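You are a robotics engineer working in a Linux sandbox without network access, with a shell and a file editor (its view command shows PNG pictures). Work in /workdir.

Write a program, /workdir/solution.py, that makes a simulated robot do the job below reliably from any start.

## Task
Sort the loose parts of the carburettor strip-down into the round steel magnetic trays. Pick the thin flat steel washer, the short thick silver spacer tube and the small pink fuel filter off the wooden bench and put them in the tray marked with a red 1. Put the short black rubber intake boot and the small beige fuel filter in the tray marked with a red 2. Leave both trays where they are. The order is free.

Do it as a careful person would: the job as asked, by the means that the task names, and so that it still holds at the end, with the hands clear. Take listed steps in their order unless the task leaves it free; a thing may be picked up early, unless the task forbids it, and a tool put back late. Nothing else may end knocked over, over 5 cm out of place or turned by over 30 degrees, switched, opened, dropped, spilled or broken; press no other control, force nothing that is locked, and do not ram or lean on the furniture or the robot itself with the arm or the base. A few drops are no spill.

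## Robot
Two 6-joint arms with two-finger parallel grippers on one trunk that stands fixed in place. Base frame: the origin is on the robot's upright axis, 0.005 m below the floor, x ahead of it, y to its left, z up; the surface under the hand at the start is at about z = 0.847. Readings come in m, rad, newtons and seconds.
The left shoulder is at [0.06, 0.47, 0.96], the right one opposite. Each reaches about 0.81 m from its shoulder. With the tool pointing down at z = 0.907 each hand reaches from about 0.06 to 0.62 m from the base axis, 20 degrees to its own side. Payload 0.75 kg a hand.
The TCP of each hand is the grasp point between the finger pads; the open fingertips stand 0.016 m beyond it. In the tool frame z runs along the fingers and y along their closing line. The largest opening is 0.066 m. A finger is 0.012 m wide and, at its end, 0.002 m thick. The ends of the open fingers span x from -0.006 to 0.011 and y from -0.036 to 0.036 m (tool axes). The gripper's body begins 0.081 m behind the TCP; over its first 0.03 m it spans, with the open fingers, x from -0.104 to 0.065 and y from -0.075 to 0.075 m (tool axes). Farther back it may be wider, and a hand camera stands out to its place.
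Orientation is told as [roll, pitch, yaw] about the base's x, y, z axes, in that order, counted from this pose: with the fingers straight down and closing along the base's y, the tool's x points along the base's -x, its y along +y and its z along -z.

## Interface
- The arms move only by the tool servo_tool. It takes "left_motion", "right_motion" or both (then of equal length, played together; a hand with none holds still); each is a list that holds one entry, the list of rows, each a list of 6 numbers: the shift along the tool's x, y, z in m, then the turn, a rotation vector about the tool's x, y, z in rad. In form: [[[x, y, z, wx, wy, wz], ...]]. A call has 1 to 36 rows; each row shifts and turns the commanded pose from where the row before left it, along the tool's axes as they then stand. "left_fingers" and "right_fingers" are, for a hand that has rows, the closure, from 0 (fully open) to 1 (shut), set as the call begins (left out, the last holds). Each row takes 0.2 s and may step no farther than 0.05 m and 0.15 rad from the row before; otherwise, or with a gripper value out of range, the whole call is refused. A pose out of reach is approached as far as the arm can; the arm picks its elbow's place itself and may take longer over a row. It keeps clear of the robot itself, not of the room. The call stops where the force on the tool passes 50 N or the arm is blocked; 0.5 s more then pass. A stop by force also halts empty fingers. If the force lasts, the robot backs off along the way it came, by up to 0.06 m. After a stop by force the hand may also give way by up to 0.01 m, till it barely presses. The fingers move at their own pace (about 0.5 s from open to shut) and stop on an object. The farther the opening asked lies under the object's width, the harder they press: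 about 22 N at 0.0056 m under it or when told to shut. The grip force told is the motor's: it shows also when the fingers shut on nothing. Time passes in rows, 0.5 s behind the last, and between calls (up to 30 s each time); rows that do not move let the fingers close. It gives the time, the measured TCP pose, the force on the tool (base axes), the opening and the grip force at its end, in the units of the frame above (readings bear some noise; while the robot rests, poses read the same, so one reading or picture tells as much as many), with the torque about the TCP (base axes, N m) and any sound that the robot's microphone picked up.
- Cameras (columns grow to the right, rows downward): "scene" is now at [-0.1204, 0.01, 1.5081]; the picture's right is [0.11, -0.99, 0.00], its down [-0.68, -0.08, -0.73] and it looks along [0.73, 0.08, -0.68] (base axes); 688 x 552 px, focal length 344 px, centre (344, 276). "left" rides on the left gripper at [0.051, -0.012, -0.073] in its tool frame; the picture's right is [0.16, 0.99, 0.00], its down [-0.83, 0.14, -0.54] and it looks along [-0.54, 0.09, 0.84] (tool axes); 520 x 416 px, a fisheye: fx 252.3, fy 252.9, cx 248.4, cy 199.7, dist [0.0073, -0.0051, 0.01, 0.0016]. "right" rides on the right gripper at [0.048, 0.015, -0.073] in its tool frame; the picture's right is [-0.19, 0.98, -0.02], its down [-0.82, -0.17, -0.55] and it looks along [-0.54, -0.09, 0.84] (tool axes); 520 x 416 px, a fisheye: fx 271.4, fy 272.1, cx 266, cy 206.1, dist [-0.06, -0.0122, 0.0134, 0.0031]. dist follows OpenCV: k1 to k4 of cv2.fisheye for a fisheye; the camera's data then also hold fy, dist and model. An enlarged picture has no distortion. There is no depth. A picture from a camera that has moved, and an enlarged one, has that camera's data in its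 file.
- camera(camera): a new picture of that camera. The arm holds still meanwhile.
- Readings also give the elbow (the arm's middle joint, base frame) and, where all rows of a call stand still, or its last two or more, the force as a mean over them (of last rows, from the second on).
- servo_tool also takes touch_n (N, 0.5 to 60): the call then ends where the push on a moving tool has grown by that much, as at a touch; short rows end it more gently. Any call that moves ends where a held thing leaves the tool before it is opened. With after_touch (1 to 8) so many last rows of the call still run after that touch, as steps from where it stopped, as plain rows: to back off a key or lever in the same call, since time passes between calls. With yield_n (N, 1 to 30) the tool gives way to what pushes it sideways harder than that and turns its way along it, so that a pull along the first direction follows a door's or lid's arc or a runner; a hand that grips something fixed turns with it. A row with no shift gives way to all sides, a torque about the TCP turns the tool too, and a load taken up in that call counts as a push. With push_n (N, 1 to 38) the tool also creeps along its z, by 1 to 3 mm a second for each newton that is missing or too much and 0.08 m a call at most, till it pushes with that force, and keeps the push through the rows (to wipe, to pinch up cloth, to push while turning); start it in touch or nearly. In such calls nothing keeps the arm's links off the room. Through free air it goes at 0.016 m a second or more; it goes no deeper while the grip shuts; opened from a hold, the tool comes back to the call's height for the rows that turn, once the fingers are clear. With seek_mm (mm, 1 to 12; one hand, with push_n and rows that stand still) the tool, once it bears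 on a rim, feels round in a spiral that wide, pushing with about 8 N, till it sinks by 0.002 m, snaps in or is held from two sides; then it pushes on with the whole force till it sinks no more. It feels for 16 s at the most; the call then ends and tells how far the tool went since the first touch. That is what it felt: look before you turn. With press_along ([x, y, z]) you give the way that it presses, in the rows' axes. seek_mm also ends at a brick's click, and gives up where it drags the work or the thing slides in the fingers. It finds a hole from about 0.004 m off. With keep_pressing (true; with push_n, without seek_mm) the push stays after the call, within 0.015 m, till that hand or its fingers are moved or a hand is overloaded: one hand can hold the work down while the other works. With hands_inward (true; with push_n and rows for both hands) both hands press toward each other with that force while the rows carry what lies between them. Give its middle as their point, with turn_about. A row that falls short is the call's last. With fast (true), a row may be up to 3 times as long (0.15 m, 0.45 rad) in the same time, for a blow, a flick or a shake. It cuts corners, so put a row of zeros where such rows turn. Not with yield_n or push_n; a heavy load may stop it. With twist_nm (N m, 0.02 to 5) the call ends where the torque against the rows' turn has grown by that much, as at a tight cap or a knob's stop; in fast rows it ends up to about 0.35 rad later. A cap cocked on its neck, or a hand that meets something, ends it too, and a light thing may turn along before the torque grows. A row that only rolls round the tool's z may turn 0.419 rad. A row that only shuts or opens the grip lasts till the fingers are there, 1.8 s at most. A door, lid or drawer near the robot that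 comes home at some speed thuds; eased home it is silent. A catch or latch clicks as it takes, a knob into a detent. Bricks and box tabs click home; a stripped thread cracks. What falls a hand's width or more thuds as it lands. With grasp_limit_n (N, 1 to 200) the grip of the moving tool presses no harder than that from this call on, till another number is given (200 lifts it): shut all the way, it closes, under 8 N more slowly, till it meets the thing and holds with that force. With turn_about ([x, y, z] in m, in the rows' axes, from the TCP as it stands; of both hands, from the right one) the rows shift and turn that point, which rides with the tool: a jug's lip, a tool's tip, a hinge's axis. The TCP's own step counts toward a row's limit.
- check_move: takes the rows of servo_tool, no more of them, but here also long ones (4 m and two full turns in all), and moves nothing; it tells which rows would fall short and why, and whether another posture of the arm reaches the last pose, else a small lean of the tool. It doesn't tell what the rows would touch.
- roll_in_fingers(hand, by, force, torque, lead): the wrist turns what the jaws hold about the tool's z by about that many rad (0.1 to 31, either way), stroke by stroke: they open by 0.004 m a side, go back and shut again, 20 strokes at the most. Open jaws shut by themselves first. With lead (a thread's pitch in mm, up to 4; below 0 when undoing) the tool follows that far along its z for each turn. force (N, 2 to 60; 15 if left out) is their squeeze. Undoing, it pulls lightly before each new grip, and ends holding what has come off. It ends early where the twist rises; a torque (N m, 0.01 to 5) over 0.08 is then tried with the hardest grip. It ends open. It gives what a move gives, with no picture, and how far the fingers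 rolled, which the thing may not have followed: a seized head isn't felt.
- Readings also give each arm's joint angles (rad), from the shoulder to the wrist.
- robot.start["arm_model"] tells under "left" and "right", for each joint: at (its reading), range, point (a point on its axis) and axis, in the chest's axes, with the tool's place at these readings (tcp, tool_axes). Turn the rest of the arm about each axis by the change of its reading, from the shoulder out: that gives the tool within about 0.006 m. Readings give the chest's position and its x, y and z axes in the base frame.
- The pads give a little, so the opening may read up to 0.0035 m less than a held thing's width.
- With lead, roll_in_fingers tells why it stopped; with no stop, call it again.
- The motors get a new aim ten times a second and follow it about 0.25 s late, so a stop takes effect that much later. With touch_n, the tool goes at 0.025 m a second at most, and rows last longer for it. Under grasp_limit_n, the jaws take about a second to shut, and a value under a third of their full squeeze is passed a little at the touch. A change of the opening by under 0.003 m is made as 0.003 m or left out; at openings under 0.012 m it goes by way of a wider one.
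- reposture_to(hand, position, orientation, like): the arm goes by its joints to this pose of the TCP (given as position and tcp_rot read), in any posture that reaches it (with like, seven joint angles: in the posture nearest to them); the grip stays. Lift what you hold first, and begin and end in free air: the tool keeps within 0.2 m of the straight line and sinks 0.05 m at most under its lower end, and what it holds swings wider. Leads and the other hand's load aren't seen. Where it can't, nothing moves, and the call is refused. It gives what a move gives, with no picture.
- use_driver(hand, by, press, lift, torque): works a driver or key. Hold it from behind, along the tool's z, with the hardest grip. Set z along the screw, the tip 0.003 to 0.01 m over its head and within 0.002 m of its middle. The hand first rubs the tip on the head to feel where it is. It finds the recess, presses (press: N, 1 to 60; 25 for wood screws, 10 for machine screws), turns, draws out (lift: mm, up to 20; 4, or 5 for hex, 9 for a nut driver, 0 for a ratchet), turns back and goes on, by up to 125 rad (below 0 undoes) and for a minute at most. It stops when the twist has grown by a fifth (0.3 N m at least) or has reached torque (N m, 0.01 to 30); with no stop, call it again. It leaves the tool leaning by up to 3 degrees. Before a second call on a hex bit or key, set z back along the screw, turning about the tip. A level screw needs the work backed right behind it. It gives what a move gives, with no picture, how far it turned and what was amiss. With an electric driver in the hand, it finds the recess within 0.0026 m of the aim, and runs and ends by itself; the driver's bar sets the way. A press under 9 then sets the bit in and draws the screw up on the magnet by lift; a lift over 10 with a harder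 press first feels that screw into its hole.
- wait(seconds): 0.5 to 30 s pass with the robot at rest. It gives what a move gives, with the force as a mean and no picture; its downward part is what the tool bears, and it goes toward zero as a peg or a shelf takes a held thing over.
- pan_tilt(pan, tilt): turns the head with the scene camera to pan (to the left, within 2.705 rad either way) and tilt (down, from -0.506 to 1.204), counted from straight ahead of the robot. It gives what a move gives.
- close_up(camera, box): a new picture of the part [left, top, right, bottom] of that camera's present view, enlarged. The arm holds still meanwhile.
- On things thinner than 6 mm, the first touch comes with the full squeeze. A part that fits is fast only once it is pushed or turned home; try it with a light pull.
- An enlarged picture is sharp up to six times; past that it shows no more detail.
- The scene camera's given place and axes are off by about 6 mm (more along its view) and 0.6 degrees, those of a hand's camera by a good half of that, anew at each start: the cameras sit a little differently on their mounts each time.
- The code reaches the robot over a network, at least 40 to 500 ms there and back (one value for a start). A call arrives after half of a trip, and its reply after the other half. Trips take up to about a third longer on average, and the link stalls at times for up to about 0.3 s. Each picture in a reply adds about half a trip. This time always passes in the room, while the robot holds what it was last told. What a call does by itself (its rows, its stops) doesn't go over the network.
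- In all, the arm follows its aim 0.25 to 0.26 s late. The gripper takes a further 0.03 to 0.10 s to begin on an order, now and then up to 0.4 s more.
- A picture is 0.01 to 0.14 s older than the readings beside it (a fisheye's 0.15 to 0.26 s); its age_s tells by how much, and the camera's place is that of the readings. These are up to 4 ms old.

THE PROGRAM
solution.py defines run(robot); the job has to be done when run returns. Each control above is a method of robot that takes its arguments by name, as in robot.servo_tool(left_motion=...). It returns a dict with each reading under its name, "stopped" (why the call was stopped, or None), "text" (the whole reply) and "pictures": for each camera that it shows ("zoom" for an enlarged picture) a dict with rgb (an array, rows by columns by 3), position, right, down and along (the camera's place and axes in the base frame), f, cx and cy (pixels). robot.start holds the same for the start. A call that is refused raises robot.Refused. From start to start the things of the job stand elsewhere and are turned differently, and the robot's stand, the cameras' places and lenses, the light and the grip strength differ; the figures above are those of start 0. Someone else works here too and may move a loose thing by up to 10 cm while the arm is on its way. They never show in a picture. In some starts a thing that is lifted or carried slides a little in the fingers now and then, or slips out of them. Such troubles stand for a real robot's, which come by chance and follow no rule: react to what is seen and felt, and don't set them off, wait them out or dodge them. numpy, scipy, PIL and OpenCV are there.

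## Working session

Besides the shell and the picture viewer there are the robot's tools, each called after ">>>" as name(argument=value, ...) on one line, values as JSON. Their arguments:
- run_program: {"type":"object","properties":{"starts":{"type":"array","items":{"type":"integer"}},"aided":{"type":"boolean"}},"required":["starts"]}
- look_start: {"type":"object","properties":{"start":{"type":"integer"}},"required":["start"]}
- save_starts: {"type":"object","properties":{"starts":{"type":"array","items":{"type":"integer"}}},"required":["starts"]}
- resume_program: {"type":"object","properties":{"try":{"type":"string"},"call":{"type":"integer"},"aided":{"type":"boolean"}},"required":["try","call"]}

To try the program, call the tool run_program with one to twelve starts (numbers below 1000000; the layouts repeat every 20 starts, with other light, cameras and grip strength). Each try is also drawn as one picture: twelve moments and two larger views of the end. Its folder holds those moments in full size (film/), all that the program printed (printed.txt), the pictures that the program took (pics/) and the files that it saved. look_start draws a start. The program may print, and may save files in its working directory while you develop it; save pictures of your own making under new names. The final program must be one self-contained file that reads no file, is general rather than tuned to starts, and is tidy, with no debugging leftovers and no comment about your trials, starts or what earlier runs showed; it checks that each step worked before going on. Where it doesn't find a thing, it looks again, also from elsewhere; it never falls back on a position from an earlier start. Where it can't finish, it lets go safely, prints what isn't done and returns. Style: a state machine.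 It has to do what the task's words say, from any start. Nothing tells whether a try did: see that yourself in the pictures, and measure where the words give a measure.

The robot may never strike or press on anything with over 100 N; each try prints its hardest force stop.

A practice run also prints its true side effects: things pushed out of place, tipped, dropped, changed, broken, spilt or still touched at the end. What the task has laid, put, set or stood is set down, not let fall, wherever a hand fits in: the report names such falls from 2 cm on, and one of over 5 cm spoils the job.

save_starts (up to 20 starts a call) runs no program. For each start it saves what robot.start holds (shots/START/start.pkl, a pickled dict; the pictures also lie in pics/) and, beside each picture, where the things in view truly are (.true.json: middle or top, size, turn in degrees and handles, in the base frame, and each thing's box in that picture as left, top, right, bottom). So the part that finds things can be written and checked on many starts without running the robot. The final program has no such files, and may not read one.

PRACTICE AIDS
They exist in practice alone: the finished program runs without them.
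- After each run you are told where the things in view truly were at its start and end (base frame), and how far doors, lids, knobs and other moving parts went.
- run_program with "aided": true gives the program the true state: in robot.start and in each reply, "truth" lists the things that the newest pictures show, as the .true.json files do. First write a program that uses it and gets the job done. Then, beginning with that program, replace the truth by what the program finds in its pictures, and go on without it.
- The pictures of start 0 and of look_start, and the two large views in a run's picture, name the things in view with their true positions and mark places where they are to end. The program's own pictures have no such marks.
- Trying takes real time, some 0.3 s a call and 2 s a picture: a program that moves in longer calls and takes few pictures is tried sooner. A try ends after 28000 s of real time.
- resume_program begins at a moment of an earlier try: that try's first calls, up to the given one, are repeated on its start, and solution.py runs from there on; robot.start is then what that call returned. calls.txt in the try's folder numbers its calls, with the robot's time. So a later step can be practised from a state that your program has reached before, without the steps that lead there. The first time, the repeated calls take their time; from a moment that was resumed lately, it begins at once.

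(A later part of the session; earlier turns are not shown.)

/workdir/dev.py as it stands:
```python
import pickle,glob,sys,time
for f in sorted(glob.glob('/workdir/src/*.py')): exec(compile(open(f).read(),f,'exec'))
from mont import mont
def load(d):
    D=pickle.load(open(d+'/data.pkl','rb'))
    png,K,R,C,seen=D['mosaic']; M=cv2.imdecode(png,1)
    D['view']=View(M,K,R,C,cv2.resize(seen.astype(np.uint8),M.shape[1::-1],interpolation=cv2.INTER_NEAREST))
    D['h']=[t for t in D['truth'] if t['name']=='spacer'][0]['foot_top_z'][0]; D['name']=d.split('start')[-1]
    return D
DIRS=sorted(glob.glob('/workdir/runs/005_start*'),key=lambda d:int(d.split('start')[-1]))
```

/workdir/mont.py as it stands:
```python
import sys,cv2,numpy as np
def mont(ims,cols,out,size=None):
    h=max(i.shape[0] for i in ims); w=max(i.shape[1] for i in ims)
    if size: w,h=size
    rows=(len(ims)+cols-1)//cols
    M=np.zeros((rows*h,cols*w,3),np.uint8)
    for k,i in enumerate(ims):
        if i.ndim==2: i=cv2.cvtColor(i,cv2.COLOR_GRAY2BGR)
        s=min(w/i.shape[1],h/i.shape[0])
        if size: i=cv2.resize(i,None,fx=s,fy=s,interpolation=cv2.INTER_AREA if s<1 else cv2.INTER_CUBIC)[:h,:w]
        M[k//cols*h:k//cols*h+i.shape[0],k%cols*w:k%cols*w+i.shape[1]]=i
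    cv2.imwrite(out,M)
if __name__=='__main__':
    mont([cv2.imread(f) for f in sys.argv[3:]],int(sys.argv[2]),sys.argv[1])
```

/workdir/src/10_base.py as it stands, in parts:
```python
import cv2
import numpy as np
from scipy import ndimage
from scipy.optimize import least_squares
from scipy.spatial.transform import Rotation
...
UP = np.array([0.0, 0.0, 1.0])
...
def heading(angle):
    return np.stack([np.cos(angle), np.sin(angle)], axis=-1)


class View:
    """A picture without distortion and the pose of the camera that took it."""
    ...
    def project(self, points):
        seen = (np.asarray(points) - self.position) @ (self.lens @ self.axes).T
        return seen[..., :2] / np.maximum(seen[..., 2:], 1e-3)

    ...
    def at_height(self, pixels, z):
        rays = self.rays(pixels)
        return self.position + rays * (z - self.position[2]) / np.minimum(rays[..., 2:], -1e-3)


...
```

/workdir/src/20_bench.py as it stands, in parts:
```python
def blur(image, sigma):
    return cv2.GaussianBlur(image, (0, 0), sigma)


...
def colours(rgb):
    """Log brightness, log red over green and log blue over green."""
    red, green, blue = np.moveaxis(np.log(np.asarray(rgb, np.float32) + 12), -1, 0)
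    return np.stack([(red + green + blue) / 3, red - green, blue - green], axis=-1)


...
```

```bash
cd /workdir
cat > src/30_things.py <<'E'


@dataclass(frozen=True)
class Shape:
    """A round part at its usual size: a body, with a bore through it or a spigot at each end."""

    length: float
    radius: float
    bore: float = 0.0
    spigot: float = 0.0
    stances: tuple = (False, True)


FILTER = Shape(0.028, 0.011, spigot=0.011, stances=(False,))
SPIGOT_RADIUS = 0.003
SHAPES = {
    "washer": Shape(0.0016, 0.009, bore=0.0033, stances=(True,)),
    "pink filter": FILTER,
    "spacer": Shape(0.034, 0.012, bore=0.0055),
    "beige filter": FILTER,
    "boot": Shape(0.038, 0.018, bore=0.0125),
}
GOALS = {"washer": "1", "pink filter": "1", "spacer": "1", "beige filter": "2", "boot": "2"}


def arc(centre, first, second, radius, count, span=2 * np.pi):
    """Points on a circle, and the step from each to the next."""
    angles = ((np.arange(count) + 0.5) * span / count)[:, None]
    points = centre + radius * (np.cos(angles) * first + np.sin(angles) * second)
    return points, radius * span / count * (np.cos(angles) * second - np.sin(angles) * first)


def line(start, end, count):
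    """Points on a straight edge, and the step from each to the next."""
    step = (np.asarray(end) - start) / count
    return start + (np.arange(count)[:, None] + 0.5) * step, np.tile(step, (count, 1))


def joined(edges):
    return tuple(np.concatenate(column) for column in zip(*edges))


@dataclass(frozen=True, eq=False)
class Part:
    name: str
    xy: np.ndarray
    base: float
    upright: bool
    yaw: float = 0.0
    size: float = 1.0
    score: float = 0.0

    @property
    def radius(self):
        return self.size * SHAPES[self.name].radius

    @property
    def length(self):
        return self.size * SHAPES[self.name].length

    @property
    def spigot(self):
        return self.size * SHAPES[self.name].spigot

    @property
    def height(self):
        return self.length if self.upright else 2 * self.radius

    @property
    def centre(self):
        return np.append(self.xy, self.base + self.height / 2)

    @property
    def axis(self):
        return UP if self.upright else np.append(heading(self.yaw), 0)

    def outline(self, eye):
        """The edges that show from eye."""
        centre, half, radius = self.centre, self.length / 2, self.radius
        axis = self.axis if self.axis @ (eye - centre) > 0 else -self.axis
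        beyond = axis @ (eye - centre) - half
        toward = eye - centre - (beyond + half) * axis
        aside = np.linalg.norm(toward)
        toward /= aside
        side = np.cross(axis, toward)
        near, far = centre + half * axis, centre - half * axis
        bore = self.size * SHAPES[self.name].bore
        if self.name == "washer":
            return joined([arc(centre, side, toward, radius, 32), arc(centre, side, toward, bore, 12)])
        edges = [arc(near, side, toward, radius, 24, 2 * np.pi if beyond > 0 else np.pi),
                 arc(far, side, toward, radius, 12, np.pi)]
        if bore and beyond > 0.25 * aside:
            edges.append(arc(near, side, toward, bore, 16))
        for way in (side, -side):
            edges.append(line(near + radius * way, far + radius * way, 10))
            if self.spigot:
                hidden = np.clip(radius * beyond / aside, 0, self.spigot)
                for root, out, start in ((near, axis, 0), (far, -axis, hidden)):
                    root = root + SPIGOT_RADIUS * way
                    edges.append(line(root + start * out, root + self.spigot * out, 4))
        return joined(edges)


@dataclass(frozen=True, eq=False)
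class Tray:
    xy: np.ndarray
    base: float
    size: float = 1.0
    depth: float = 0.0235
    score: float = 0.0

    @property
    def radius(self):
        return 0.074 * self.size

    @property
    def floor(self):
        return self.base + 0.0115 * self.size

    @property
    def centre(self):
        return np.append(self.xy, self.floor + self.depth * self.size)

    def outline(self, eye):
        """The rim and the ring pressed into the floor."""
        x, y, _ = np.eye(3)
        return joined([arc(self.centre, x, y, self.radius, 64),
                       arc(np.append(self.xy, self.floor), x, y, 0.515 * self.radius, 40)])


class Edges:
    """The edges in the part of a view around a point, seen square on."""

    def __init__(self, view, centre, half, cell):
        along = centre - view.position
        distance = np.linalg.norm(along)
        along = along / distance
        right = np.cross(view.axes[1], along)
        right /= np.linalg.norm(right)
        axes = np.array([right, np.cross(along, right), along])
        middle = int(half / cell)
        lens = np.array([[distance / cell, 0, middle], [0, distance / cell, middle], [0, 0, 1]])
        warp = lens @ axes @ np.linalg.inv(view.lens @ view.axes)
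        size = (2 * middle + 1,) * 2
        rgb = cv2.warpPerspective(view.rgb, warp, size, flags=cv2.INTER_CUBIC)
        valid = cv2.erode(cv2.warpPerspective(view.valid, warp, size, flags=cv2.INTER_NEAREST), np.ones((7, 7), np.uint8))
        self.view, self.cell = View(rgb, lens, axes, view.position, valid), cell
        down, across = np.gradient(blur(colours(rgb), 0.8), axis=(0, 1))
        self.tensor = np.stack([(a * b).sum(axis=-1) * valid for a, b in ((across, across), (across, down), (down, down))])

    @staticmethod
    def strength(tensor, direction):
        """From 0 to 1: how clear an edge there is that runs in this direction."""
        xx, xy, yy = tensor
        c, s = np.cos(direction), np.sin(direction)
        along = c * c * xx + 2 * c * s * xy + s * s * yy
        contrast = np.maximum(np.sqrt(np.maximum(xx + yy - 5 * along, 0)) - 0.008, 0)
        return contrast / (contrast + 0.025)

    def trace(self, thing):
        points, steps = thing.outline(self.view.position)
        pixels = self.view.project(points)
        steps = self.view.project(points + steps / 2) - self.view.project(points - steps / 2)
        lengths = np.linalg.norm(steps, axis=1)
        return pixels, np.arctan2(steps[:, 1], steps[:, 0]), lengths / lengths.sum()

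    def support(self, thing):
        """The share of a thing's outline that lies on edges."""
        pixels, directions, weights = self.trace(thing)
        return weights @ self.strength([sample(layer, pixels) for layer in self.tensor], directions)

    def search(self, variants, slack):
        """The best few of these variants of a thing, each slid by up to slack to where it fits."""
        maps = np.stack([blur(cv2.dilate(self.strength(self.tensor, k * np.pi / 12), np.ones((3, 3))), 1) for k in range(12)])
        shifts = 2 * np.arange(-int(slack / self.cell / 2), int(slack / self.cell / 2) + 1)
        last, found = maps.shape[1] - 1, []
        for thing in variants:
            pixels, directions, weights = self.trace(thing)
            x, y = np.rint(pixels).astype(int).T[:, :, None, None]
            layer = np.rint(directions * 12 / np.pi).astype(int)[:, None, None] % 12
            scores = np.tensordot(weights, maps[layer, np.clip(y + shifts[:, None], 0, last), np.clip(x + shifts, 0, last)], 1)
            row, col = np.unravel_index(scores.argmax(), scores.shape)
            pixel = self.view.project(thing.centre) + (shifts[col], shifts[row])
            found.append(replace(thing, xy=self.view.at_height(pixel, thing.centre[2])[:2], score=scores.max()))
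        return sorted(found, key=lambda thing: -thing.score)[:3]

    def refine(self, thing, **steps):
        """The thing with its place and the named measures adjusted to the edges."""
        def changed(by):
            measures = {name: getattr(thing, name) + step * amount for (name, step), amount in zip(steps.items(), by[2:])}
            return replace(thing, xy=thing.xy + 2 * self.cell * by[:2], **measures)

        def cost(by):
            trial = changed(by)
            return 3 * max(0, abs(trial.size - 1) - 0.16) - self.support(trial)

        count = 2 + len(steps)
        best = minimize(cost, np.zeros(count), method="Nelder-Mead",
                        options={"initial_simplex": np.eye(count + 1, count, -1), "xatol": 0.05, "fatol": 0.002})
        return replace(changed(best.x), score=-best.fun)


def sample(image, pixels):
    return ndimage.map_coordinates(image, [pixels[..., 1], pixels[..., 0]], order=1)


def best_of(things):
    return max(things, key=lambda thing: thing.score, default=None)


def fit_part(view, guess, slack):
    """The pose near guess in which the part's outline suits the view best."""
    edges = Edges(view, guess.centre, slack + 0.04, 0.0005)
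    yaws = [0.0] if guess.upright else np.radians(np.arange(0, 180, 9))
    variants = [replace(guess, yaw=yaw, size=size) for yaw in yaws for size in (0.92, 1.0, 1.08)]
    steps = {"size": 0.04} if guess.upright else {"size": 0.04, "yaw": 0.08}
    return best_of(edges.refine(part, **steps) for part in edges.search(variants, slack))


def fit_tray(view, guess, slack, sizes):
    edges = Edges(view, guess.centre, slack + 0.11, 0.0008)
    variants = [replace(guess, size=size) for size in sizes]
    return best_of(edges.refine(tray, size=0.015, depth=0.002) for tray in edges.search(variants, slack))


def body_colour(view, part):
    """The median colour of the side of a part that faces up and to the camera."""
    toward = view.position - part.centre
    toward = toward / np.linalg.norm(toward) + UP
    toward -= part.axis * (toward @ part.axis)
    toward /= np.linalg.norm(toward)
    side = np.cross(part.axis, toward)
    if part.upright:
        wall = (part.radius + part.size * SHAPES[part.name].bore) / 2
        points = arc(part.centre + UP * part.height / 2, side, toward, wall, 24)[0]
    else:
        ring = arc(part.centre, side, toward, part.radius, 11, np.pi)[0][3:8]
        points = np.concatenate([ring + part.axis * part.length * along for along in np.linspace(-0.25, 0.25, 5)])
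    pixels = view.project(points)
    return np.median(colours(np.stack([sample(view.rgb[..., k], pixels) for k in range(3)], axis=-1)), axis=0)


def peaks(image, spacing, least):
    """The cells (column, row) of an image's local maxima, highest first."""
    rows, cols = np.nonzero((image == ndimage.maximum_filter(image, 2 * spacing + 1)) & (image > least))
    kept = []
    for k in np.argsort(-image[rows, cols]):
        if all(np.hypot(cols[k] - col, rows[k] - row) > spacing for col, row in kept):
            kept.append((cols[k], rows[k]))
    return kept
E
sed -i 's/^import cv2/from dataclasses import dataclass, replace\n\nimport cv2/; s/import least_squares/import least_squares, minimize/' src/10_base.py
cat >> dev.py <<'E'
def true_parts(D):
    v=D['view']; out={}
    fl=sorted({tuple(t['centre']):t for t in D['truth'] if t['name']=='fuel filter'}.values(),key=lambda t:v.project(t['centre'])[0])
    if len(fl)==2: out['pink filter'],out['beige filter']=fl
    for a,b in(('washer','steel washer'),('spacer','spacer'),('boot','intake boot')):
        for t in D['truth']:
            if t['name']==b: out[a]=t
    return out
def draw(v,p,half=.04,txt=None):
    e=Edges(v,p.centre,half,half/100); im=e.view.rgb[:,:,::-1].copy()
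    for q in e.trace(p)[0]: cv2.circle(im,tuple((q*8).round().astype(int)),6,(0,255,0),-1,shift=3)
    cv2.putText(im,txt or f'{p.score:.2f} s{p.size:.2f}',(2,14),0,.5,(255,0,0),2); return im
E
sed -i 's/^for f in sorted(glob.glob(.\/workdir\/src\/\*.py.)): exec.*/for f in sorted(glob.glob("\/workdir\/src\/*.py")): exec(compile(open(f).read(),f,"exec"))/' dev.py
cat > t11.py <<'E'
from dev import *
ims=[]
for d in DIRS:
    D=load(d); v=D['view']; T=true_parts(D); o=D['name']+f' {D["h"]/.9:.2f}'
    for n in SHAPES:
        t=T[n]; t0=time.time()
        p=fit_part(v,Part(n,np.array(t['centre'][:2]),D['h'],n in('washer','boot')),.03)
        dy=(np.degrees(p.yaw)-t['yaw']+90)%180-90 if not p.upright else 0
        o+=f' | {dy:.0f} {body_colour(v,p).round(2)}'; ims.append(draw(v,p))
    t=[t for t in D['truth'] if t['name']=='magnetic tray 2'][0]
    p=fit_tray(v,Tray(np.array(t['top'][:2]),D['h']),.03,np.arange(.85,1.16,.03)); ims.append(draw(v,p,.09)); o+=f' {p.depth:.4f}'
    print(o)
mont(ims,12,'v/a.png',(150,150))
E
python3 t11.py
```

```text
1 0.94 | 0 [ 5.03 -0.04 -0.05] | 0 [ 5.21  0.44 -0.07] | 2 [ 5.49 -0.05  0.02] | 0 [ 5.35  0.03 -0.23] | 0 [ 4.55  0.   -0.05] 0.0215
2 1.05 | 0 [ 5.02  0.07 -0.04] | 1 [5.33 0.38 0.  ] | 2 [5.34 0.01 0.04] | 1 [ 5.5   0.05 -0.16] | 0 [ 4.58  0.09 -0.03] 0.0190
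4 1.03 | 0 [ 4.73 -0.03 -0.09] | 0 [ 5.2   0.45 -0.01] | 1 [ 5.1  -0.06  0.01] | -1 [ 5.4   0.04 -0.21] | 0 [ 4.47  0.01 -0.06] 0.0221
5 1.08 | 0 [ 4.96 -0.03 -0.09] | 0 [ 5.15  0.39 -0.04] | -1 [ 5.3  -0.03 -0.01] | 0 [ 5.32  0.04 -0.22] | 0 [ 4.43  0.02 -0.08] 0.0198
6 1.04 | 0 [ 4.97 -0.02 -0.03] | -1 [5.18 0.4  0.04] | 4 [ 5.34 -0.02  0.03] | -0 [ 5.39  0.04 -0.17] | 0 [ 4.46  0.02 -0.03] 0.0196
7 0.93 | 0 [2.48 0.   0.  ] | -1 [ 5.31  0.37 -0.08] | 1 [ 5.44  0.   -0.05] | -1 [ 5.45  0.03 -0.3 ] | 0 [ 4.52  0.09 -0.13] 0.0193
9 0.97 | 0 [4.87 0.07 0.  ] | -0 [ 5.13  0.48 -0.02] | 1 [5.1  0.05 0.08] | -0 [ 5.34  0.11 -0.15] | 0 [4.44 0.09 0.  ] 0.0201
11 1.08 | 0 [ 4.97 -0.1   0.06] | 2 [5.23 0.29 0.03] | 1 [ 5.46 -0.07  0.04] | 1 [ 5.52 -0.06 -0.06] | 0 [ 4.65 -0.07  0.06] 0.0182
12 1.03 | 0 [ 4.93  0.01 -0.03] | 3 [5.28 0.38 0.05] | -1 [ 5.27 -0.03  0.04] | 1 [ 5.47  0.06 -0.13] | 0 [ 4.51  0.03 -0.02] 0.0221
13 1.05 | 0 [ 5.37 -0.09 -0.08] | -0 [ 5.54  0.06 -0.01] | -2 [5.59 0.   0.  ] | 1 [ 5.39  0.   -0.18] | 0 [ 4.47 -0.04 -0.06] 0.0220
16 1.07 | 0 [ 4.8   0.01 -0.02] | 2 [5.13 0.48 0.01] | -1 [ 5.15 -0.01  0.06] | -53 [ 5.27  0.08 -0.19] | 0 [ 5.11  0.18 -0.21] 0.0221
17 0.96 | 0 [ 5.03 -0.05  0.04] | -1 [5.3  0.37 0.03] | -1 [ 5.35 -0.06  0.11] | -1 [ 5.49  0.   -0.1 ] | 0 [ 4.51 -0.01  0.04] 0.0218
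```

View /workdir/v/a.png

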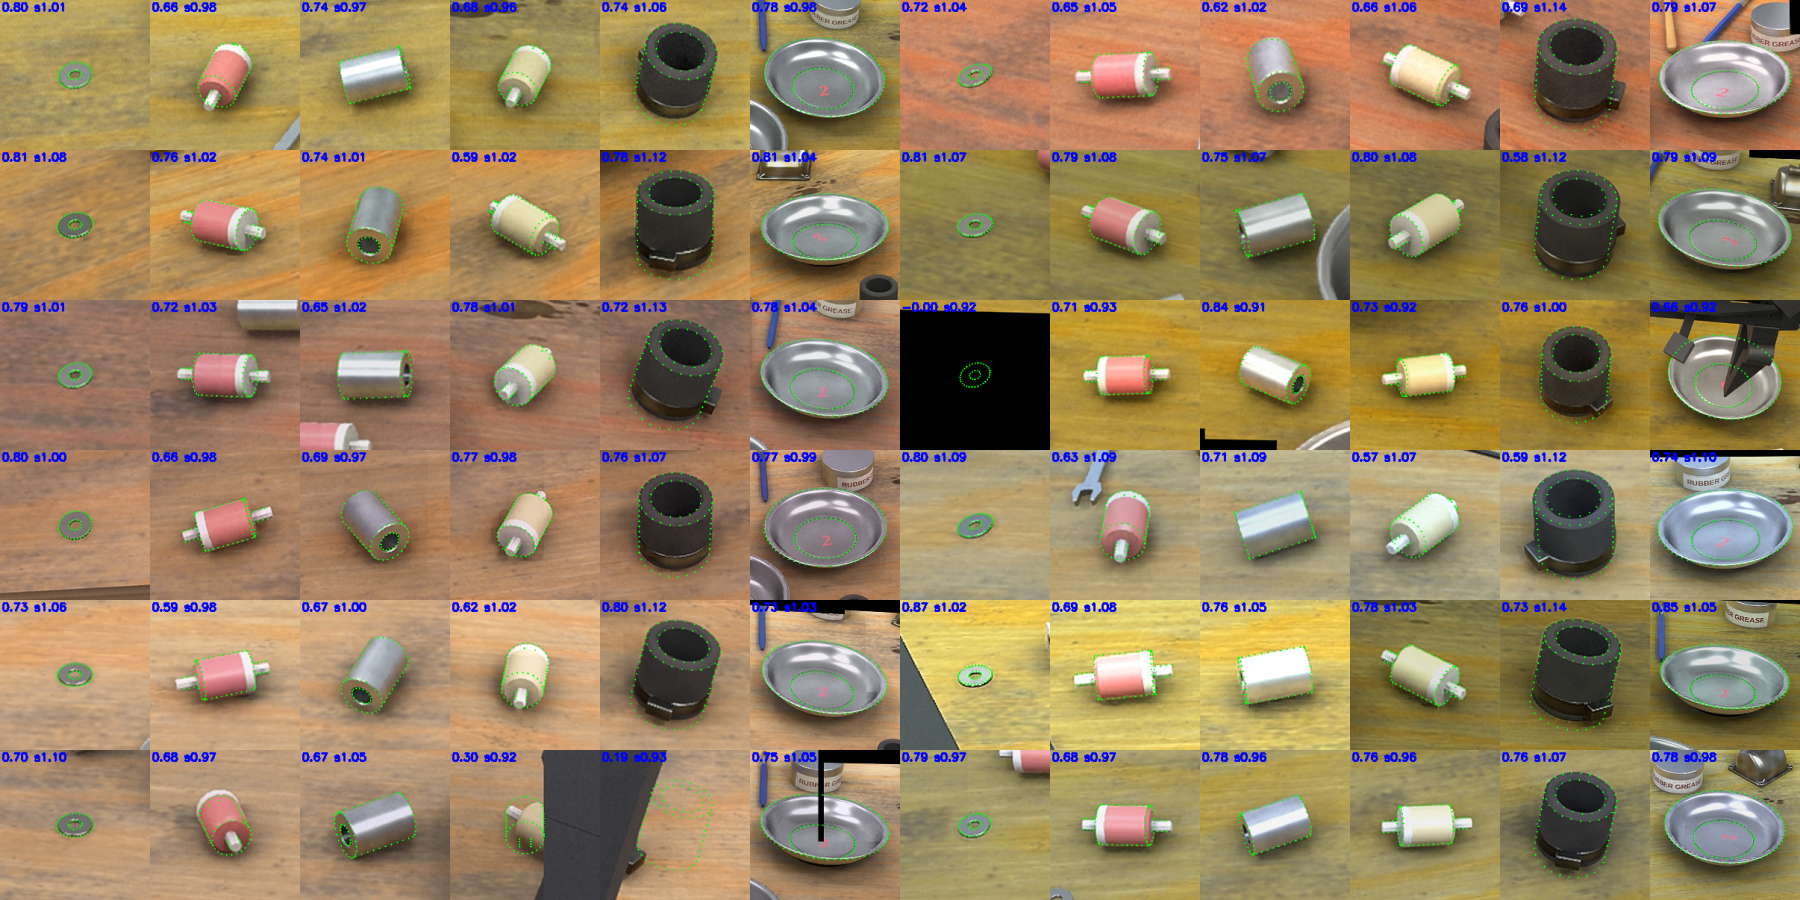

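```bash
cd /workdir && ls && cat src/10_base.py
```

```text
dev.py
exp1.py
exp2.py
mont.py
pics
runs
shots
solution.py
src
start0
t1.py
t10.py
t11.py
t2.py
t3.py
t4.py
t5.py
t6.py
t7.py
t8.py
t9.py
tr.py
v
from dataclasses import dataclass, replace

import cv2
import numpy as np
from scipy import ndimage
from scipy.optimize import least_squares, minimize
from scipy.spatial.transform import Rotation

HANDS = ("left", "right")
UP = np.array([0.0, 0.0, 1.0])
FINGERS_DOWN = np.diag([-1.0, 1.0, -1.0])
MAX_OPENING = 0.066


def about_z(angle):
    return Rotation.from_euler("z", angle).as_matrix()


def turned_by(rotation_vector):
    return Rotation.from_rotvec(rotation_vector).as_matrix()


def rotation_vector(matrix):
    return Rotation.from_matrix(matrix).as_rotvec()


def heading(angle):
    return np.stack([np.cos(angle), np.sin(angle)], axis=-1)


class View:
    """A picture without distortion and the pose of the camera that took it."""

    def __init__(self, rgb, lens, axes, position, valid=None):
        self.rgb, self.lens, self.axes, self.position = rgb, lens, axes, position
        self.valid = np.ones(rgb.shape[:2], np.uint8) if valid is None else valid

    @classmethod
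    def of(cls, picture):
        f = picture["f"]
        lens = np.array([[f, 0, picture["cx"] - 0.5], [0, f, picture["cy"] - 0.5], [0, 0, 1]])
        axes = Rotation.from_matrix([picture[k] for k in ("right", "down", "along")]).as_matrix()
        return cls(np.ascontiguousarray(picture["rgb"], np.uint8), lens, axes, np.array(picture["position"], float))

    def depth(self, points):
        return (np.asarray(points) - self.position) @ self.axes[2]

    def project(self, points):
        seen = (np.asarray(points) - self.position) @ (self.lens @ self.axes).T
        return seen[..., :2] / np.maximum(seen[..., 2:], 1e-3)

    def rays(self, pixels):
        pixels = np.asarray(pixels, float)
        full = np.concatenate([pixels, np.ones_like(pixels[..., :1])], axis=-1)
        return full @ np.linalg.inv(self.lens @ self.axes).T

    def at_height(self, pixels, z):
        rays = self.rays(pixels)
        return self.position + rays * (z - self.position[2]) / np.minimum(rays[..., 2:], -1e-3)


class Arm:
    def __init__(self, name, start):
        self.name = name
        self.side = 1 if name == "left" else -1
        model = start["arm_model"][name]
        points = np.array(model["point"])
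        self.shoulder = np.array(start["chest position"]) + points[1]
        self.upper = np.linalg.norm(points[3] - points[1])
        self.fore = np.linalg.norm(points[5] - points[3])
        self.hand_length = np.linalg.norm(np.array(model["tcp"]) - points[5])
        self.note(start)
        self.aim = (self.position, self.axes)

    def note(self, reply):
        self.position = np.array(reply[self.name + "_position"])
        self.axes = Rotation.from_euler("xyz", reply[self.name + "_tcp_rot"]).as_matrix() @ FINGERS_DOWN
        self.width = reply[self.name + "_grip_width"]

    def to_polar(self, position, axes):
        wrist = position - self.hand_length * axes[:, 2] - self.shoulder
        azimuth = np.arctan2(wrist[1], wrist[0])
        local = about_z(-azimuth) @ axes @ FINGERS_DOWN
        lean = np.cross(UP, local[:, 2])
        lean *= np.arccos(np.clip(local[2, 2], -1, 1)) / max(np.linalg.norm(lean), 1e-9)
        twist = rotation_vector(turned_by(-lean) @ local)[2]
        return np.array([azimuth, np.hypot(*wrist[:2]), position[2], lean[0], lean[1], twist])

    def from_polar(self, polar):
        azimuth, radius, z, lean_x, lean_y, twist = polar
        axes = about_z(azimuth) @ turned_by([lean_x, lean_y, 0]) @ about_z(twist) @ FINGERS_DOWN
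        xy = self.shoulder[:2] + radius * heading(azimuth) + self.hand_length * axes[:2, 2]
        return np.append(xy, z), axes

    def skeleton(self, position, axes):
        wrist = position - self.hand_length * axes[:, 2]
        span = wrist - self.shoulder
        length = np.linalg.norm(span)
        along = span / length
        across = UP - along * along[2]
        ahead = (length ** 2 + self.upper ** 2 - self.fore ** 2) / (2 * length)
        elbow = self.shoulder + ahead * along + np.sqrt(max(self.upper ** 2 - ahead ** 2, 0)) * across / np.linalg.norm(across)
        return elbow, wrist

    def path(self, poses, step=0.03, turn=0.12):
        out, last = [], self.aim
        for pose in poses:
            a, b = self.to_polar(*last), self.to_polar(*pose)
            fine = [self.from_polar(a + (b - a) * t) for t in np.linspace(0, 1, 9)]
            count = max(max(np.linalg.norm(q[0] - p[0]) / step, np.linalg.norm(rotation_vector(p[1].T @ q[1])) / turn) for p, q in zip(fine, fine[1:]))
            count = max(1, int(np.ceil(8 * count)))
            out += [self.from_polar(a + (b - a) * (k + 1) / count) for k in range(count)]
            last = pose
        return out

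    def rows(self, path):
        rows = []
        for position, axes in path:
            rows.append([*(self.aim[1].T @ (position - self.aim[0])), *rotation_vector(self.aim[1].T @ axes)])
            self.aim = (position, axes)
        return np.array(rows).tolist()
```

```bash
cd /workdir && cat src/20_bench.py && cat src/30_things.py
```

```text
def blur(image, sigma):
    return cv2.GaussianBlur(image, (0, 0), sigma)


def masked_blur(image, mask, sigma):
    weight = mask.astype(np.float32)
    return blur(image * weight[..., None], sigma) / (blur(weight, sigma)[..., None] + 1e-6)


def colours(rgb):
    """Log brightness, log red over green and log blue over green."""
    red, green, blue = np.moveaxis(np.log(np.asarray(rgb, np.float32) + 12), -1, 0)
    return np.stack([(red + green + blue) / 3, red - green, blue - green], axis=-1)


class Plan:
    """A view redrawn from straight above, true to scale at height z."""

    def __init__(self, view, centre, half, z, cell):
        self.cell, self.corner = cell, np.asarray(centre[:2]) - half
        size = int(2 * half / cell)
        steps = np.arange(size) * cell
        self.points = np.dstack([*np.meshgrid(self.corner[0] + steps, self.corner[1] + steps), np.full((size, size), z)])
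        pixels = view.project(self.points).astype(np.float32)
        pixels[view.depth(self.points) < 0.01] = -1
        pixels_per_cell = cell * view.lens[0, 0] / np.linalg.norm(np.append(centre[:2], z) - view.position)
        self.rgb = cv2.remap(blur(view.rgb, 0.4 * pixels_per_cell), pixels, None, cv2.INTER_LINEAR)
        self.valid = cv2.erode(cv2.remap(view.valid, pixels, None, cv2.INTER_NEAREST), np.ones((5, 5), np.uint8)) > 0
        self.colour = colours(self.rgb)

    def place(self, cells):
        return self.corner + self.cell * np.asarray(cells)

    def against_wood(self):
        """How grey (0 wood, 1 neutral), how bright and how red each cell is beside the wood around it."""
        tint = self.colour[..., 1:]
        warm = self.valid & (tint[..., 0] - tint[..., 1] > 0.2) & (self.rgb[..., 0] > 60)
        usual = np.median(tint[warm], axis=0) if warm.any() else np.array([0.2, -0.3])
        woody = warm & (tint @ usual > 0.55 * usual @ usual)
        small = max(2, int(len(woody) * self.cell / 0.008))
        sums = [cv2.resize(blur(cv2.resize(layer, (small, small), interpolation=cv2.INTER_AREA), 4), woody.shape)
                for layer in (self.colour * woody[..., None], woody.astype(np.float32))]
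        wood = (sums[0] + 1e-3 * np.append(5, usual).astype(np.float32)) / (sums[1][..., None] + 1e-3)
        strength = np.maximum(np.linalg.norm(wood[..., 1:], axis=-1), 0.05)
        grey = 1 - (tint * wood[..., 1:]).sum(axis=-1) / strength ** 2
        red = (tint[..., 1] * wood[..., 1] - tint[..., 0] * wood[..., 2]) / strength
        return grey, self.colour[..., 0] - wood[..., 0], red

    def grain(self):
        """The fine pattern of the bare wood, and where there is bare wood."""
        grey, bright, _ = self.against_wood()
        bare = self.valid & (blur(grey, 1.5) < 0.75) & (np.abs(bright) < 0.5)
        bare = cv2.erode(bare.astype(np.uint8), np.ones((5, 5), np.uint8)) > 0
        logs = np.log(self.rgb.astype(np.float32) + 30)
        return (masked_blur(logs, bare, 1.0) - masked_blur(logs, bare, 5)) * bare[..., None], bare


def match_grain(scene, view, z, cell, slack):
    """Pairs of bench points: where view's pose puts a patch of wood, and where the scene camera sees it."""
    height = view.position[2] - z
    centre = view.position[:2] + 0.5 * max(height, 0.12) * view.axes[2, :2]
    reach, side = int(slack / cell) + 2, 14
    half = np.clip(1.3 * height, 0.13, 0.3) + reach * cell
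    ours, theirs = Plan(view, centre, half, z, cell), Plan(scene, centre, half, z, cell)
    (patches, bare), (field, known) = ours.grain(), theirs.grain()
    here, there = [], []
    spots = range(reach + side, len(bare) - reach - side, side)
    for row in spots:
        for col in spots:
            box = np.s_[row - side:row + side, col - side:col + side]
            if bare[box].mean() < 0.85 or not known[box].any():
                continue
            window = field[row - side - reach:row + side + reach, col - side - reach:col + side + reach]
            fit = cv2.matchTemplate(window, patches[box], cv2.TM_CCORR_NORMED)
            _, best, _, (x, y) = cv2.minMaxLoc(fit)
            if 0.45 < best < 0.999 and 0 < min(x, y) and max(x, y) < 2 * reach:
                before, after = fit[[y, y - 1], [x - 1, x]], fit[[y, y + 1], [x + 1, x]]
                between = 0.5 * (before - after) / np.minimum(before + after - 2 * best, -1e-6)
                here.append((col - 0.5, row - 0.5))
                there.append(between + here[-1] + (x - reach, y - reach))
    if len(here) < 8:
        return np.zeros((0, 2)), np.zeros((0, 2))
    _, agree = cv2.findHomography(np.float32(here), np.float32(there), cv2.RANSAC, 2.0)
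    agree = agree.ravel() > 0
    return ours.place(here)[agree], ours.place(there)[agree]


def pose_from_pairs(view, z, here, there):
    """The view with the pose that brings the pairs together. The scene's map may be slightly stretched."""
    rays = np.column_stack([here, np.full(len(here), z)]) - view.position
    spread = there - there.mean(axis=0)
    noise = 0.0002 + 0.001 * np.linalg.norm(rays, axis=1, keepdims=True)
    doubt = np.array([0.1, 0.1, 0.1, 0.04, 0.04, 0.04, 0.01, 0.01])

    def misfit(change):
        turn, shift, (a, b) = np.split(change * doubt, [3, 6])
        eye, turned = view.position + shift, rays @ turned_by(turn).T
        hits = eye[:2] + turned[:, :2] * (z - eye[2]) / turned[:, 2:]
        return np.append((hits - there - spread @ [[a, b], [b, -a]]) / noise, change)

    change = least_squares(misfit, np.zeros(8), loss="soft_l1").x * doubt
    return View(view.rgb, view.lens, view.axes @ turned_by(change[:3]).T, view.position + change[3:6], view.valid)


def localise(scene, view, z, slack):
    """A hand's view with its true pose over the bench, found from the wood's grain; None if that fails."""
    height = view.position[2] - z
    fine = max(0.0007, height / 220)
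    for cell, search, needed in ((2 * fine, slack, 10), (fine, 8 * fine, 18), (fine, 2 * fine, 18)):
        here, there = match_grain(scene, view, z, cell, search)
        DBG.append(len(here))
        if len(here) < needed:
            return None
        view = pose_from_pairs(view, z, here, there)
    return view
DBG=[]


@dataclass(frozen=True)
class Shape:
    """A round part at its usual size: a body, with a bore through it or a spigot at each end."""

    length: float
    radius: float
    bore: float = 0.0
    spigot: float = 0.0
    stances: tuple = (False, True)


FILTER = Shape(0.028, 0.011, spigot=0.011, stances=(False,))
SPIGOT_RADIUS = 0.003
SHAPES = {
    "washer": Shape(0.0016, 0.009, bore=0.0033, stances=(True,)),
    "pink filter": FILTER,
    "spacer": Shape(0.034, 0.012, bore=0.0055),
    "beige filter": FILTER,
    "boot": Shape(0.038, 0.018, bore=0.0125),
}
GOALS = {"washer": "1", "pink filter": "1", "spacer": "1", "beige filter": "2", "boot": "2"}


def arc(centre, first, second, radius, count, span=2 * np.pi):
    """Points on a circle, and the step from each to the next."""
    angles = ((np.arange(count) + 0.5) * span / count)[:, None]
    points = centre + radius * (np.cos(angles) * first + np.sin(angles) * second)
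    return points, radius * span / count * (np.cos(angles) * second - np.sin(angles) * first)


def line(start, end, count):
    """Points on a straight edge, and the step from each to the next."""
    step = (np.asarray(end) - start) / count
    return start + (np.arange(count)[:, None] + 0.5) * step, np.tile(step, (count, 1))


def joined(edges):
    return tuple(np.concatenate(column) for column in zip(*edges))


@dataclass(frozen=True, eq=False)
class Part:
    name: str
    xy: np.ndarray
    base: float
    upright: bool
    yaw: float = 0.0
    size: float = 1.0
    score: float = 0.0

    @property
    def radius(self):
        return self.size * SHAPES[self.name].radius

    @property
    def length(self):
        return self.size * SHAPES[self.name].length

    @property
    def spigot(self):
        return self.size * SHAPES[self.name].spigot

    @property
    def height(self):
        return self.length if self.upright else 2 * self.radius

    @property
    def centre(self):
        return np.append(self.xy, self.base + self.height / 2)

    @property
    def axis(self):
        return UP if self.upright else np.append(heading(self.yaw), 0)

    def outline(self, eye):
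        """The edges that show from eye."""
        centre, half, radius = self.centre, self.length / 2, self.radius
        axis = self.axis if self.axis @ (eye - centre) > 0 else -self.axis
        beyond = axis @ (eye - centre) - half
        toward = eye - centre - (beyond + half) * axis
        aside = np.linalg.norm(toward)
        toward /= aside
        side = np.cross(axis, toward)
        near, far = centre + half * axis, centre - half * axis
        bore = self.size * SHAPES[self.name].bore
        if self.name == "washer":
            return joined([arc(centre, side, toward, radius, 32), arc(centre, side, toward, bore, 12)])
        edges = [arc(near, side, toward, radius, 24, 2 * np.pi if beyond > 0 else np.pi),
                 arc(far, side, toward, radius, 12, np.pi)]
        if bore and beyond > 0.25 * aside:
            edges.append(arc(near, side, toward, bore, 16))
        for way in (side, -side):
            edges.append(line(near + radius * way, far + radius * way, 10))
            if self.spigot:
                hidden = np.clip(radius * beyond / aside, 0, self.spigot)
                for root, out, start in ((near, axis, 0), (far, -axis, hidden)):
                    root = root + SPIGOT_RADIUS * way
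                    edges.append(line(root + start * out, root + self.spigot * out, 4))
        return joined(edges)


@dataclass(frozen=True, eq=False)
class Tray:
    xy: np.ndarray
    base: float
    size: float = 1.0
    depth: float = 0.0235
    score: float = 0.0

    @property
    def radius(self):
        return 0.074 * self.size

    @property
    def floor(self):
        return self.base + 0.0115 * self.size

    @property
    def centre(self):
        return np.append(self.xy, self.floor + self.depth * self.size)

    def outline(self, eye):
        """The rim and the ring pressed into the floor."""
        x, y, _ = np.eye(3)
        return joined([arc(self.centre, x, y, self.radius, 64),
                       arc(np.append(self.xy, self.floor), x, y, 0.515 * self.radius, 40)])


class Edges:
    """The edges in the part of a view around a point, seen square on."""

    def __init__(self, view, centre, half, cell):
        along = centre - view.position
        distance = np.linalg.norm(along)
        along = along / distance
        right = np.cross(view.axes[1], along)
        right /= np.linalg.norm(right)
        axes = np.array([right, np.cross(along, right), along])
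        middle = int(half / cell)
        lens = np.array([[distance / cell, 0, middle], [0, distance / cell, middle], [0, 0, 1]])
        warp = lens @ axes @ np.linalg.inv(view.lens @ view.axes)
        size = (2 * middle + 1,) * 2
        rgb = cv2.warpPerspective(view.rgb, warp, size, flags=cv2.INTER_CUBIC)
        valid = cv2.erode(cv2.warpPerspective(view.valid, warp, size, flags=cv2.INTER_NEAREST), np.ones((7, 7), np.uint8))
        self.view, self.cell = View(rgb, lens, axes, view.position, valid), cell
        down, across = np.gradient(blur(colours(rgb), 0.8), axis=(0, 1))
        self.tensor = np.stack([(a * b).sum(axis=-1) * valid for a, b in ((across, across), (across, down), (down, down))])

    @staticmethod
    def strength(tensor, direction):
        """From 0 to 1: how clear an edge there is that runs in this direction."""
        xx, xy, yy = tensor
        c, s = np.cos(direction), np.sin(direction)
        along = c * c * xx + 2 * c * s * xy + s * s * yy
        contrast = np.maximum(np.sqrt(np.maximum(xx + yy - 5 * along, 0)) - 0.008, 0)
        return contrast / (contrast + 0.025)

    def trace(self, thing):
        points, steps = thing.outline(self.view.position)
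        pixels = self.view.project(points)
        steps = self.view.project(points + steps / 2) - self.view.project(points - steps / 2)
        lengths = np.linalg.norm(steps, axis=1)
        return pixels, np.arctan2(steps[:, 1], steps[:, 0]), lengths / lengths.sum()

    def support(self, thing):
        """The share of a thing's outline that lies on edges."""
        pixels, directions, weights = self.trace(thing)
        return weights @ self.strength([sample(layer, pixels) for layer in self.tensor], directions)

    def search(self, variants, slack):
        """The best few of these variants of a thing, each slid by up to slack to where it fits."""
        maps = np.stack([blur(cv2.dilate(self.strength(self.tensor, k * np.pi / 12), np.ones((3, 3))), 1) for k in range(12)])
        shifts = 2 * np.arange(-int(slack / self.cell / 2), int(slack / self.cell / 2) + 1)
        last, found = maps.shape[1] - 1, []
        for thing in variants:
            pixels, directions, weights = self.trace(thing)
            x, y = np.rint(pixels).astype(int).T[:, :, None, None]
            layer = np.rint(directions * 12 / np.pi).astype(int)[:, None, None] % 12
            scores = np.tensordot(weights, maps[layer, np.clip(y + shifts[:, None], 0, last), np.clip(x + shifts, 0, last)], 1)
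            row, col = np.unravel_index(scores.argmax(), scores.shape)
            pixel = self.view.project(thing.centre) + (shifts[col], shifts[row])
            found.append(replace(thing, xy=self.view.at_height(pixel, thing.centre[2])[:2], score=scores.max()))
        return sorted(found, key=lambda thing: -thing.score)[:3]

    def refine(self, thing, **steps):
        """The thing with its place and the named measures adjusted to the edges."""
        def changed(by):
            measures = {name: getattr(thing, name) + step * amount for (name, step), amount in zip(steps.items(), by[2:])}
            return replace(thing, xy=thing.xy + 2 * self.cell * by[:2], **measures)

        def cost(by):
            trial = changed(by)
            return 3 * max(0, abs(trial.size - 1) - 0.16) - self.support(trial)

        count = 2 + len(steps)
        best = minimize(cost, np.zeros(count), method="Nelder-Mead",
                        options={"initial_simplex": np.eye(count + 1, count, -1), "xatol": 0.05, "fatol": 0.002})
        return replace(changed(best.x), score=-best.fun)


def sample(image, pixels):
    return ndimage.map_coordinates(image, [pixels[..., 1], pixels[..., 0]], order=1)


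def best_of(things):
    return max(things, key=lambda thing: thing.score, default=None)


def fit_part(view, guess, slack):
    """The pose near guess in which the part's outline suits the view best."""
    edges = Edges(view, guess.centre, slack + 0.04, 0.0005)
    yaws = [0.0] if guess.upright else np.radians(np.arange(0, 180, 9))
    variants = [replace(guess, yaw=yaw, size=size) for yaw in yaws for size in (0.92, 1.0, 1.08)]
    steps = {"size": 0.04} if guess.upright else {"size": 0.04, "yaw": 0.08}
    return best_of(edges.refine(part, **steps) for part in edges.search(variants, slack))


def fit_tray(view, guess, slack, sizes):
    edges = Edges(view, guess.centre, slack + 0.11, 0.0008)
    variants = [replace(guess, size=size) for size in sizes]
    return best_of(edges.refine(tray, size=0.015, depth=0.002) for tray in edges.search(variants, slack))


def body_colour(view, part):
    """The median colour of the side of a part that faces up and to the camera."""
    toward = view.position - part.centre
    toward = toward / np.linalg.norm(toward) + UP
    toward -= part.axis * (toward @ part.axis)
    toward /= np.linalg.norm(toward)
    side = np.cross(part.axis, toward)
    if part.upright:
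        wall = (part.radius + part.size * SHAPES[part.name].bore) / 2
        points = arc(part.centre + UP * part.height / 2, side, toward, wall, 24)[0]
    else:
        ring = arc(part.centre, side, toward, part.radius, 11, np.pi)[0][3:8]
        points = np.concatenate([ring + part.axis * part.length * along for along in np.linspace(-0.25, 0.25, 5)])
    pixels = view.project(points)
    return np.median(colours(np.stack([sample(view.rgb[..., k], pixels) for k in range(3)], axis=-1)), axis=0)


def peaks(image, spacing, least):
    """The cells (column, row) of an image's local maxima, highest first."""
    rows, cols = np.nonzero((image == ndimage.maximum_filter(image, 2 * spacing + 1)) & (image > least))
    kept = []
    for k in np.argsort(-image[rows, cols]):
        if all(np.hypot(cols[k] - col, rows[k] - row) > spacing for col, row in kept):
            kept.append((cols[k], rows[k]))
    return kept
```

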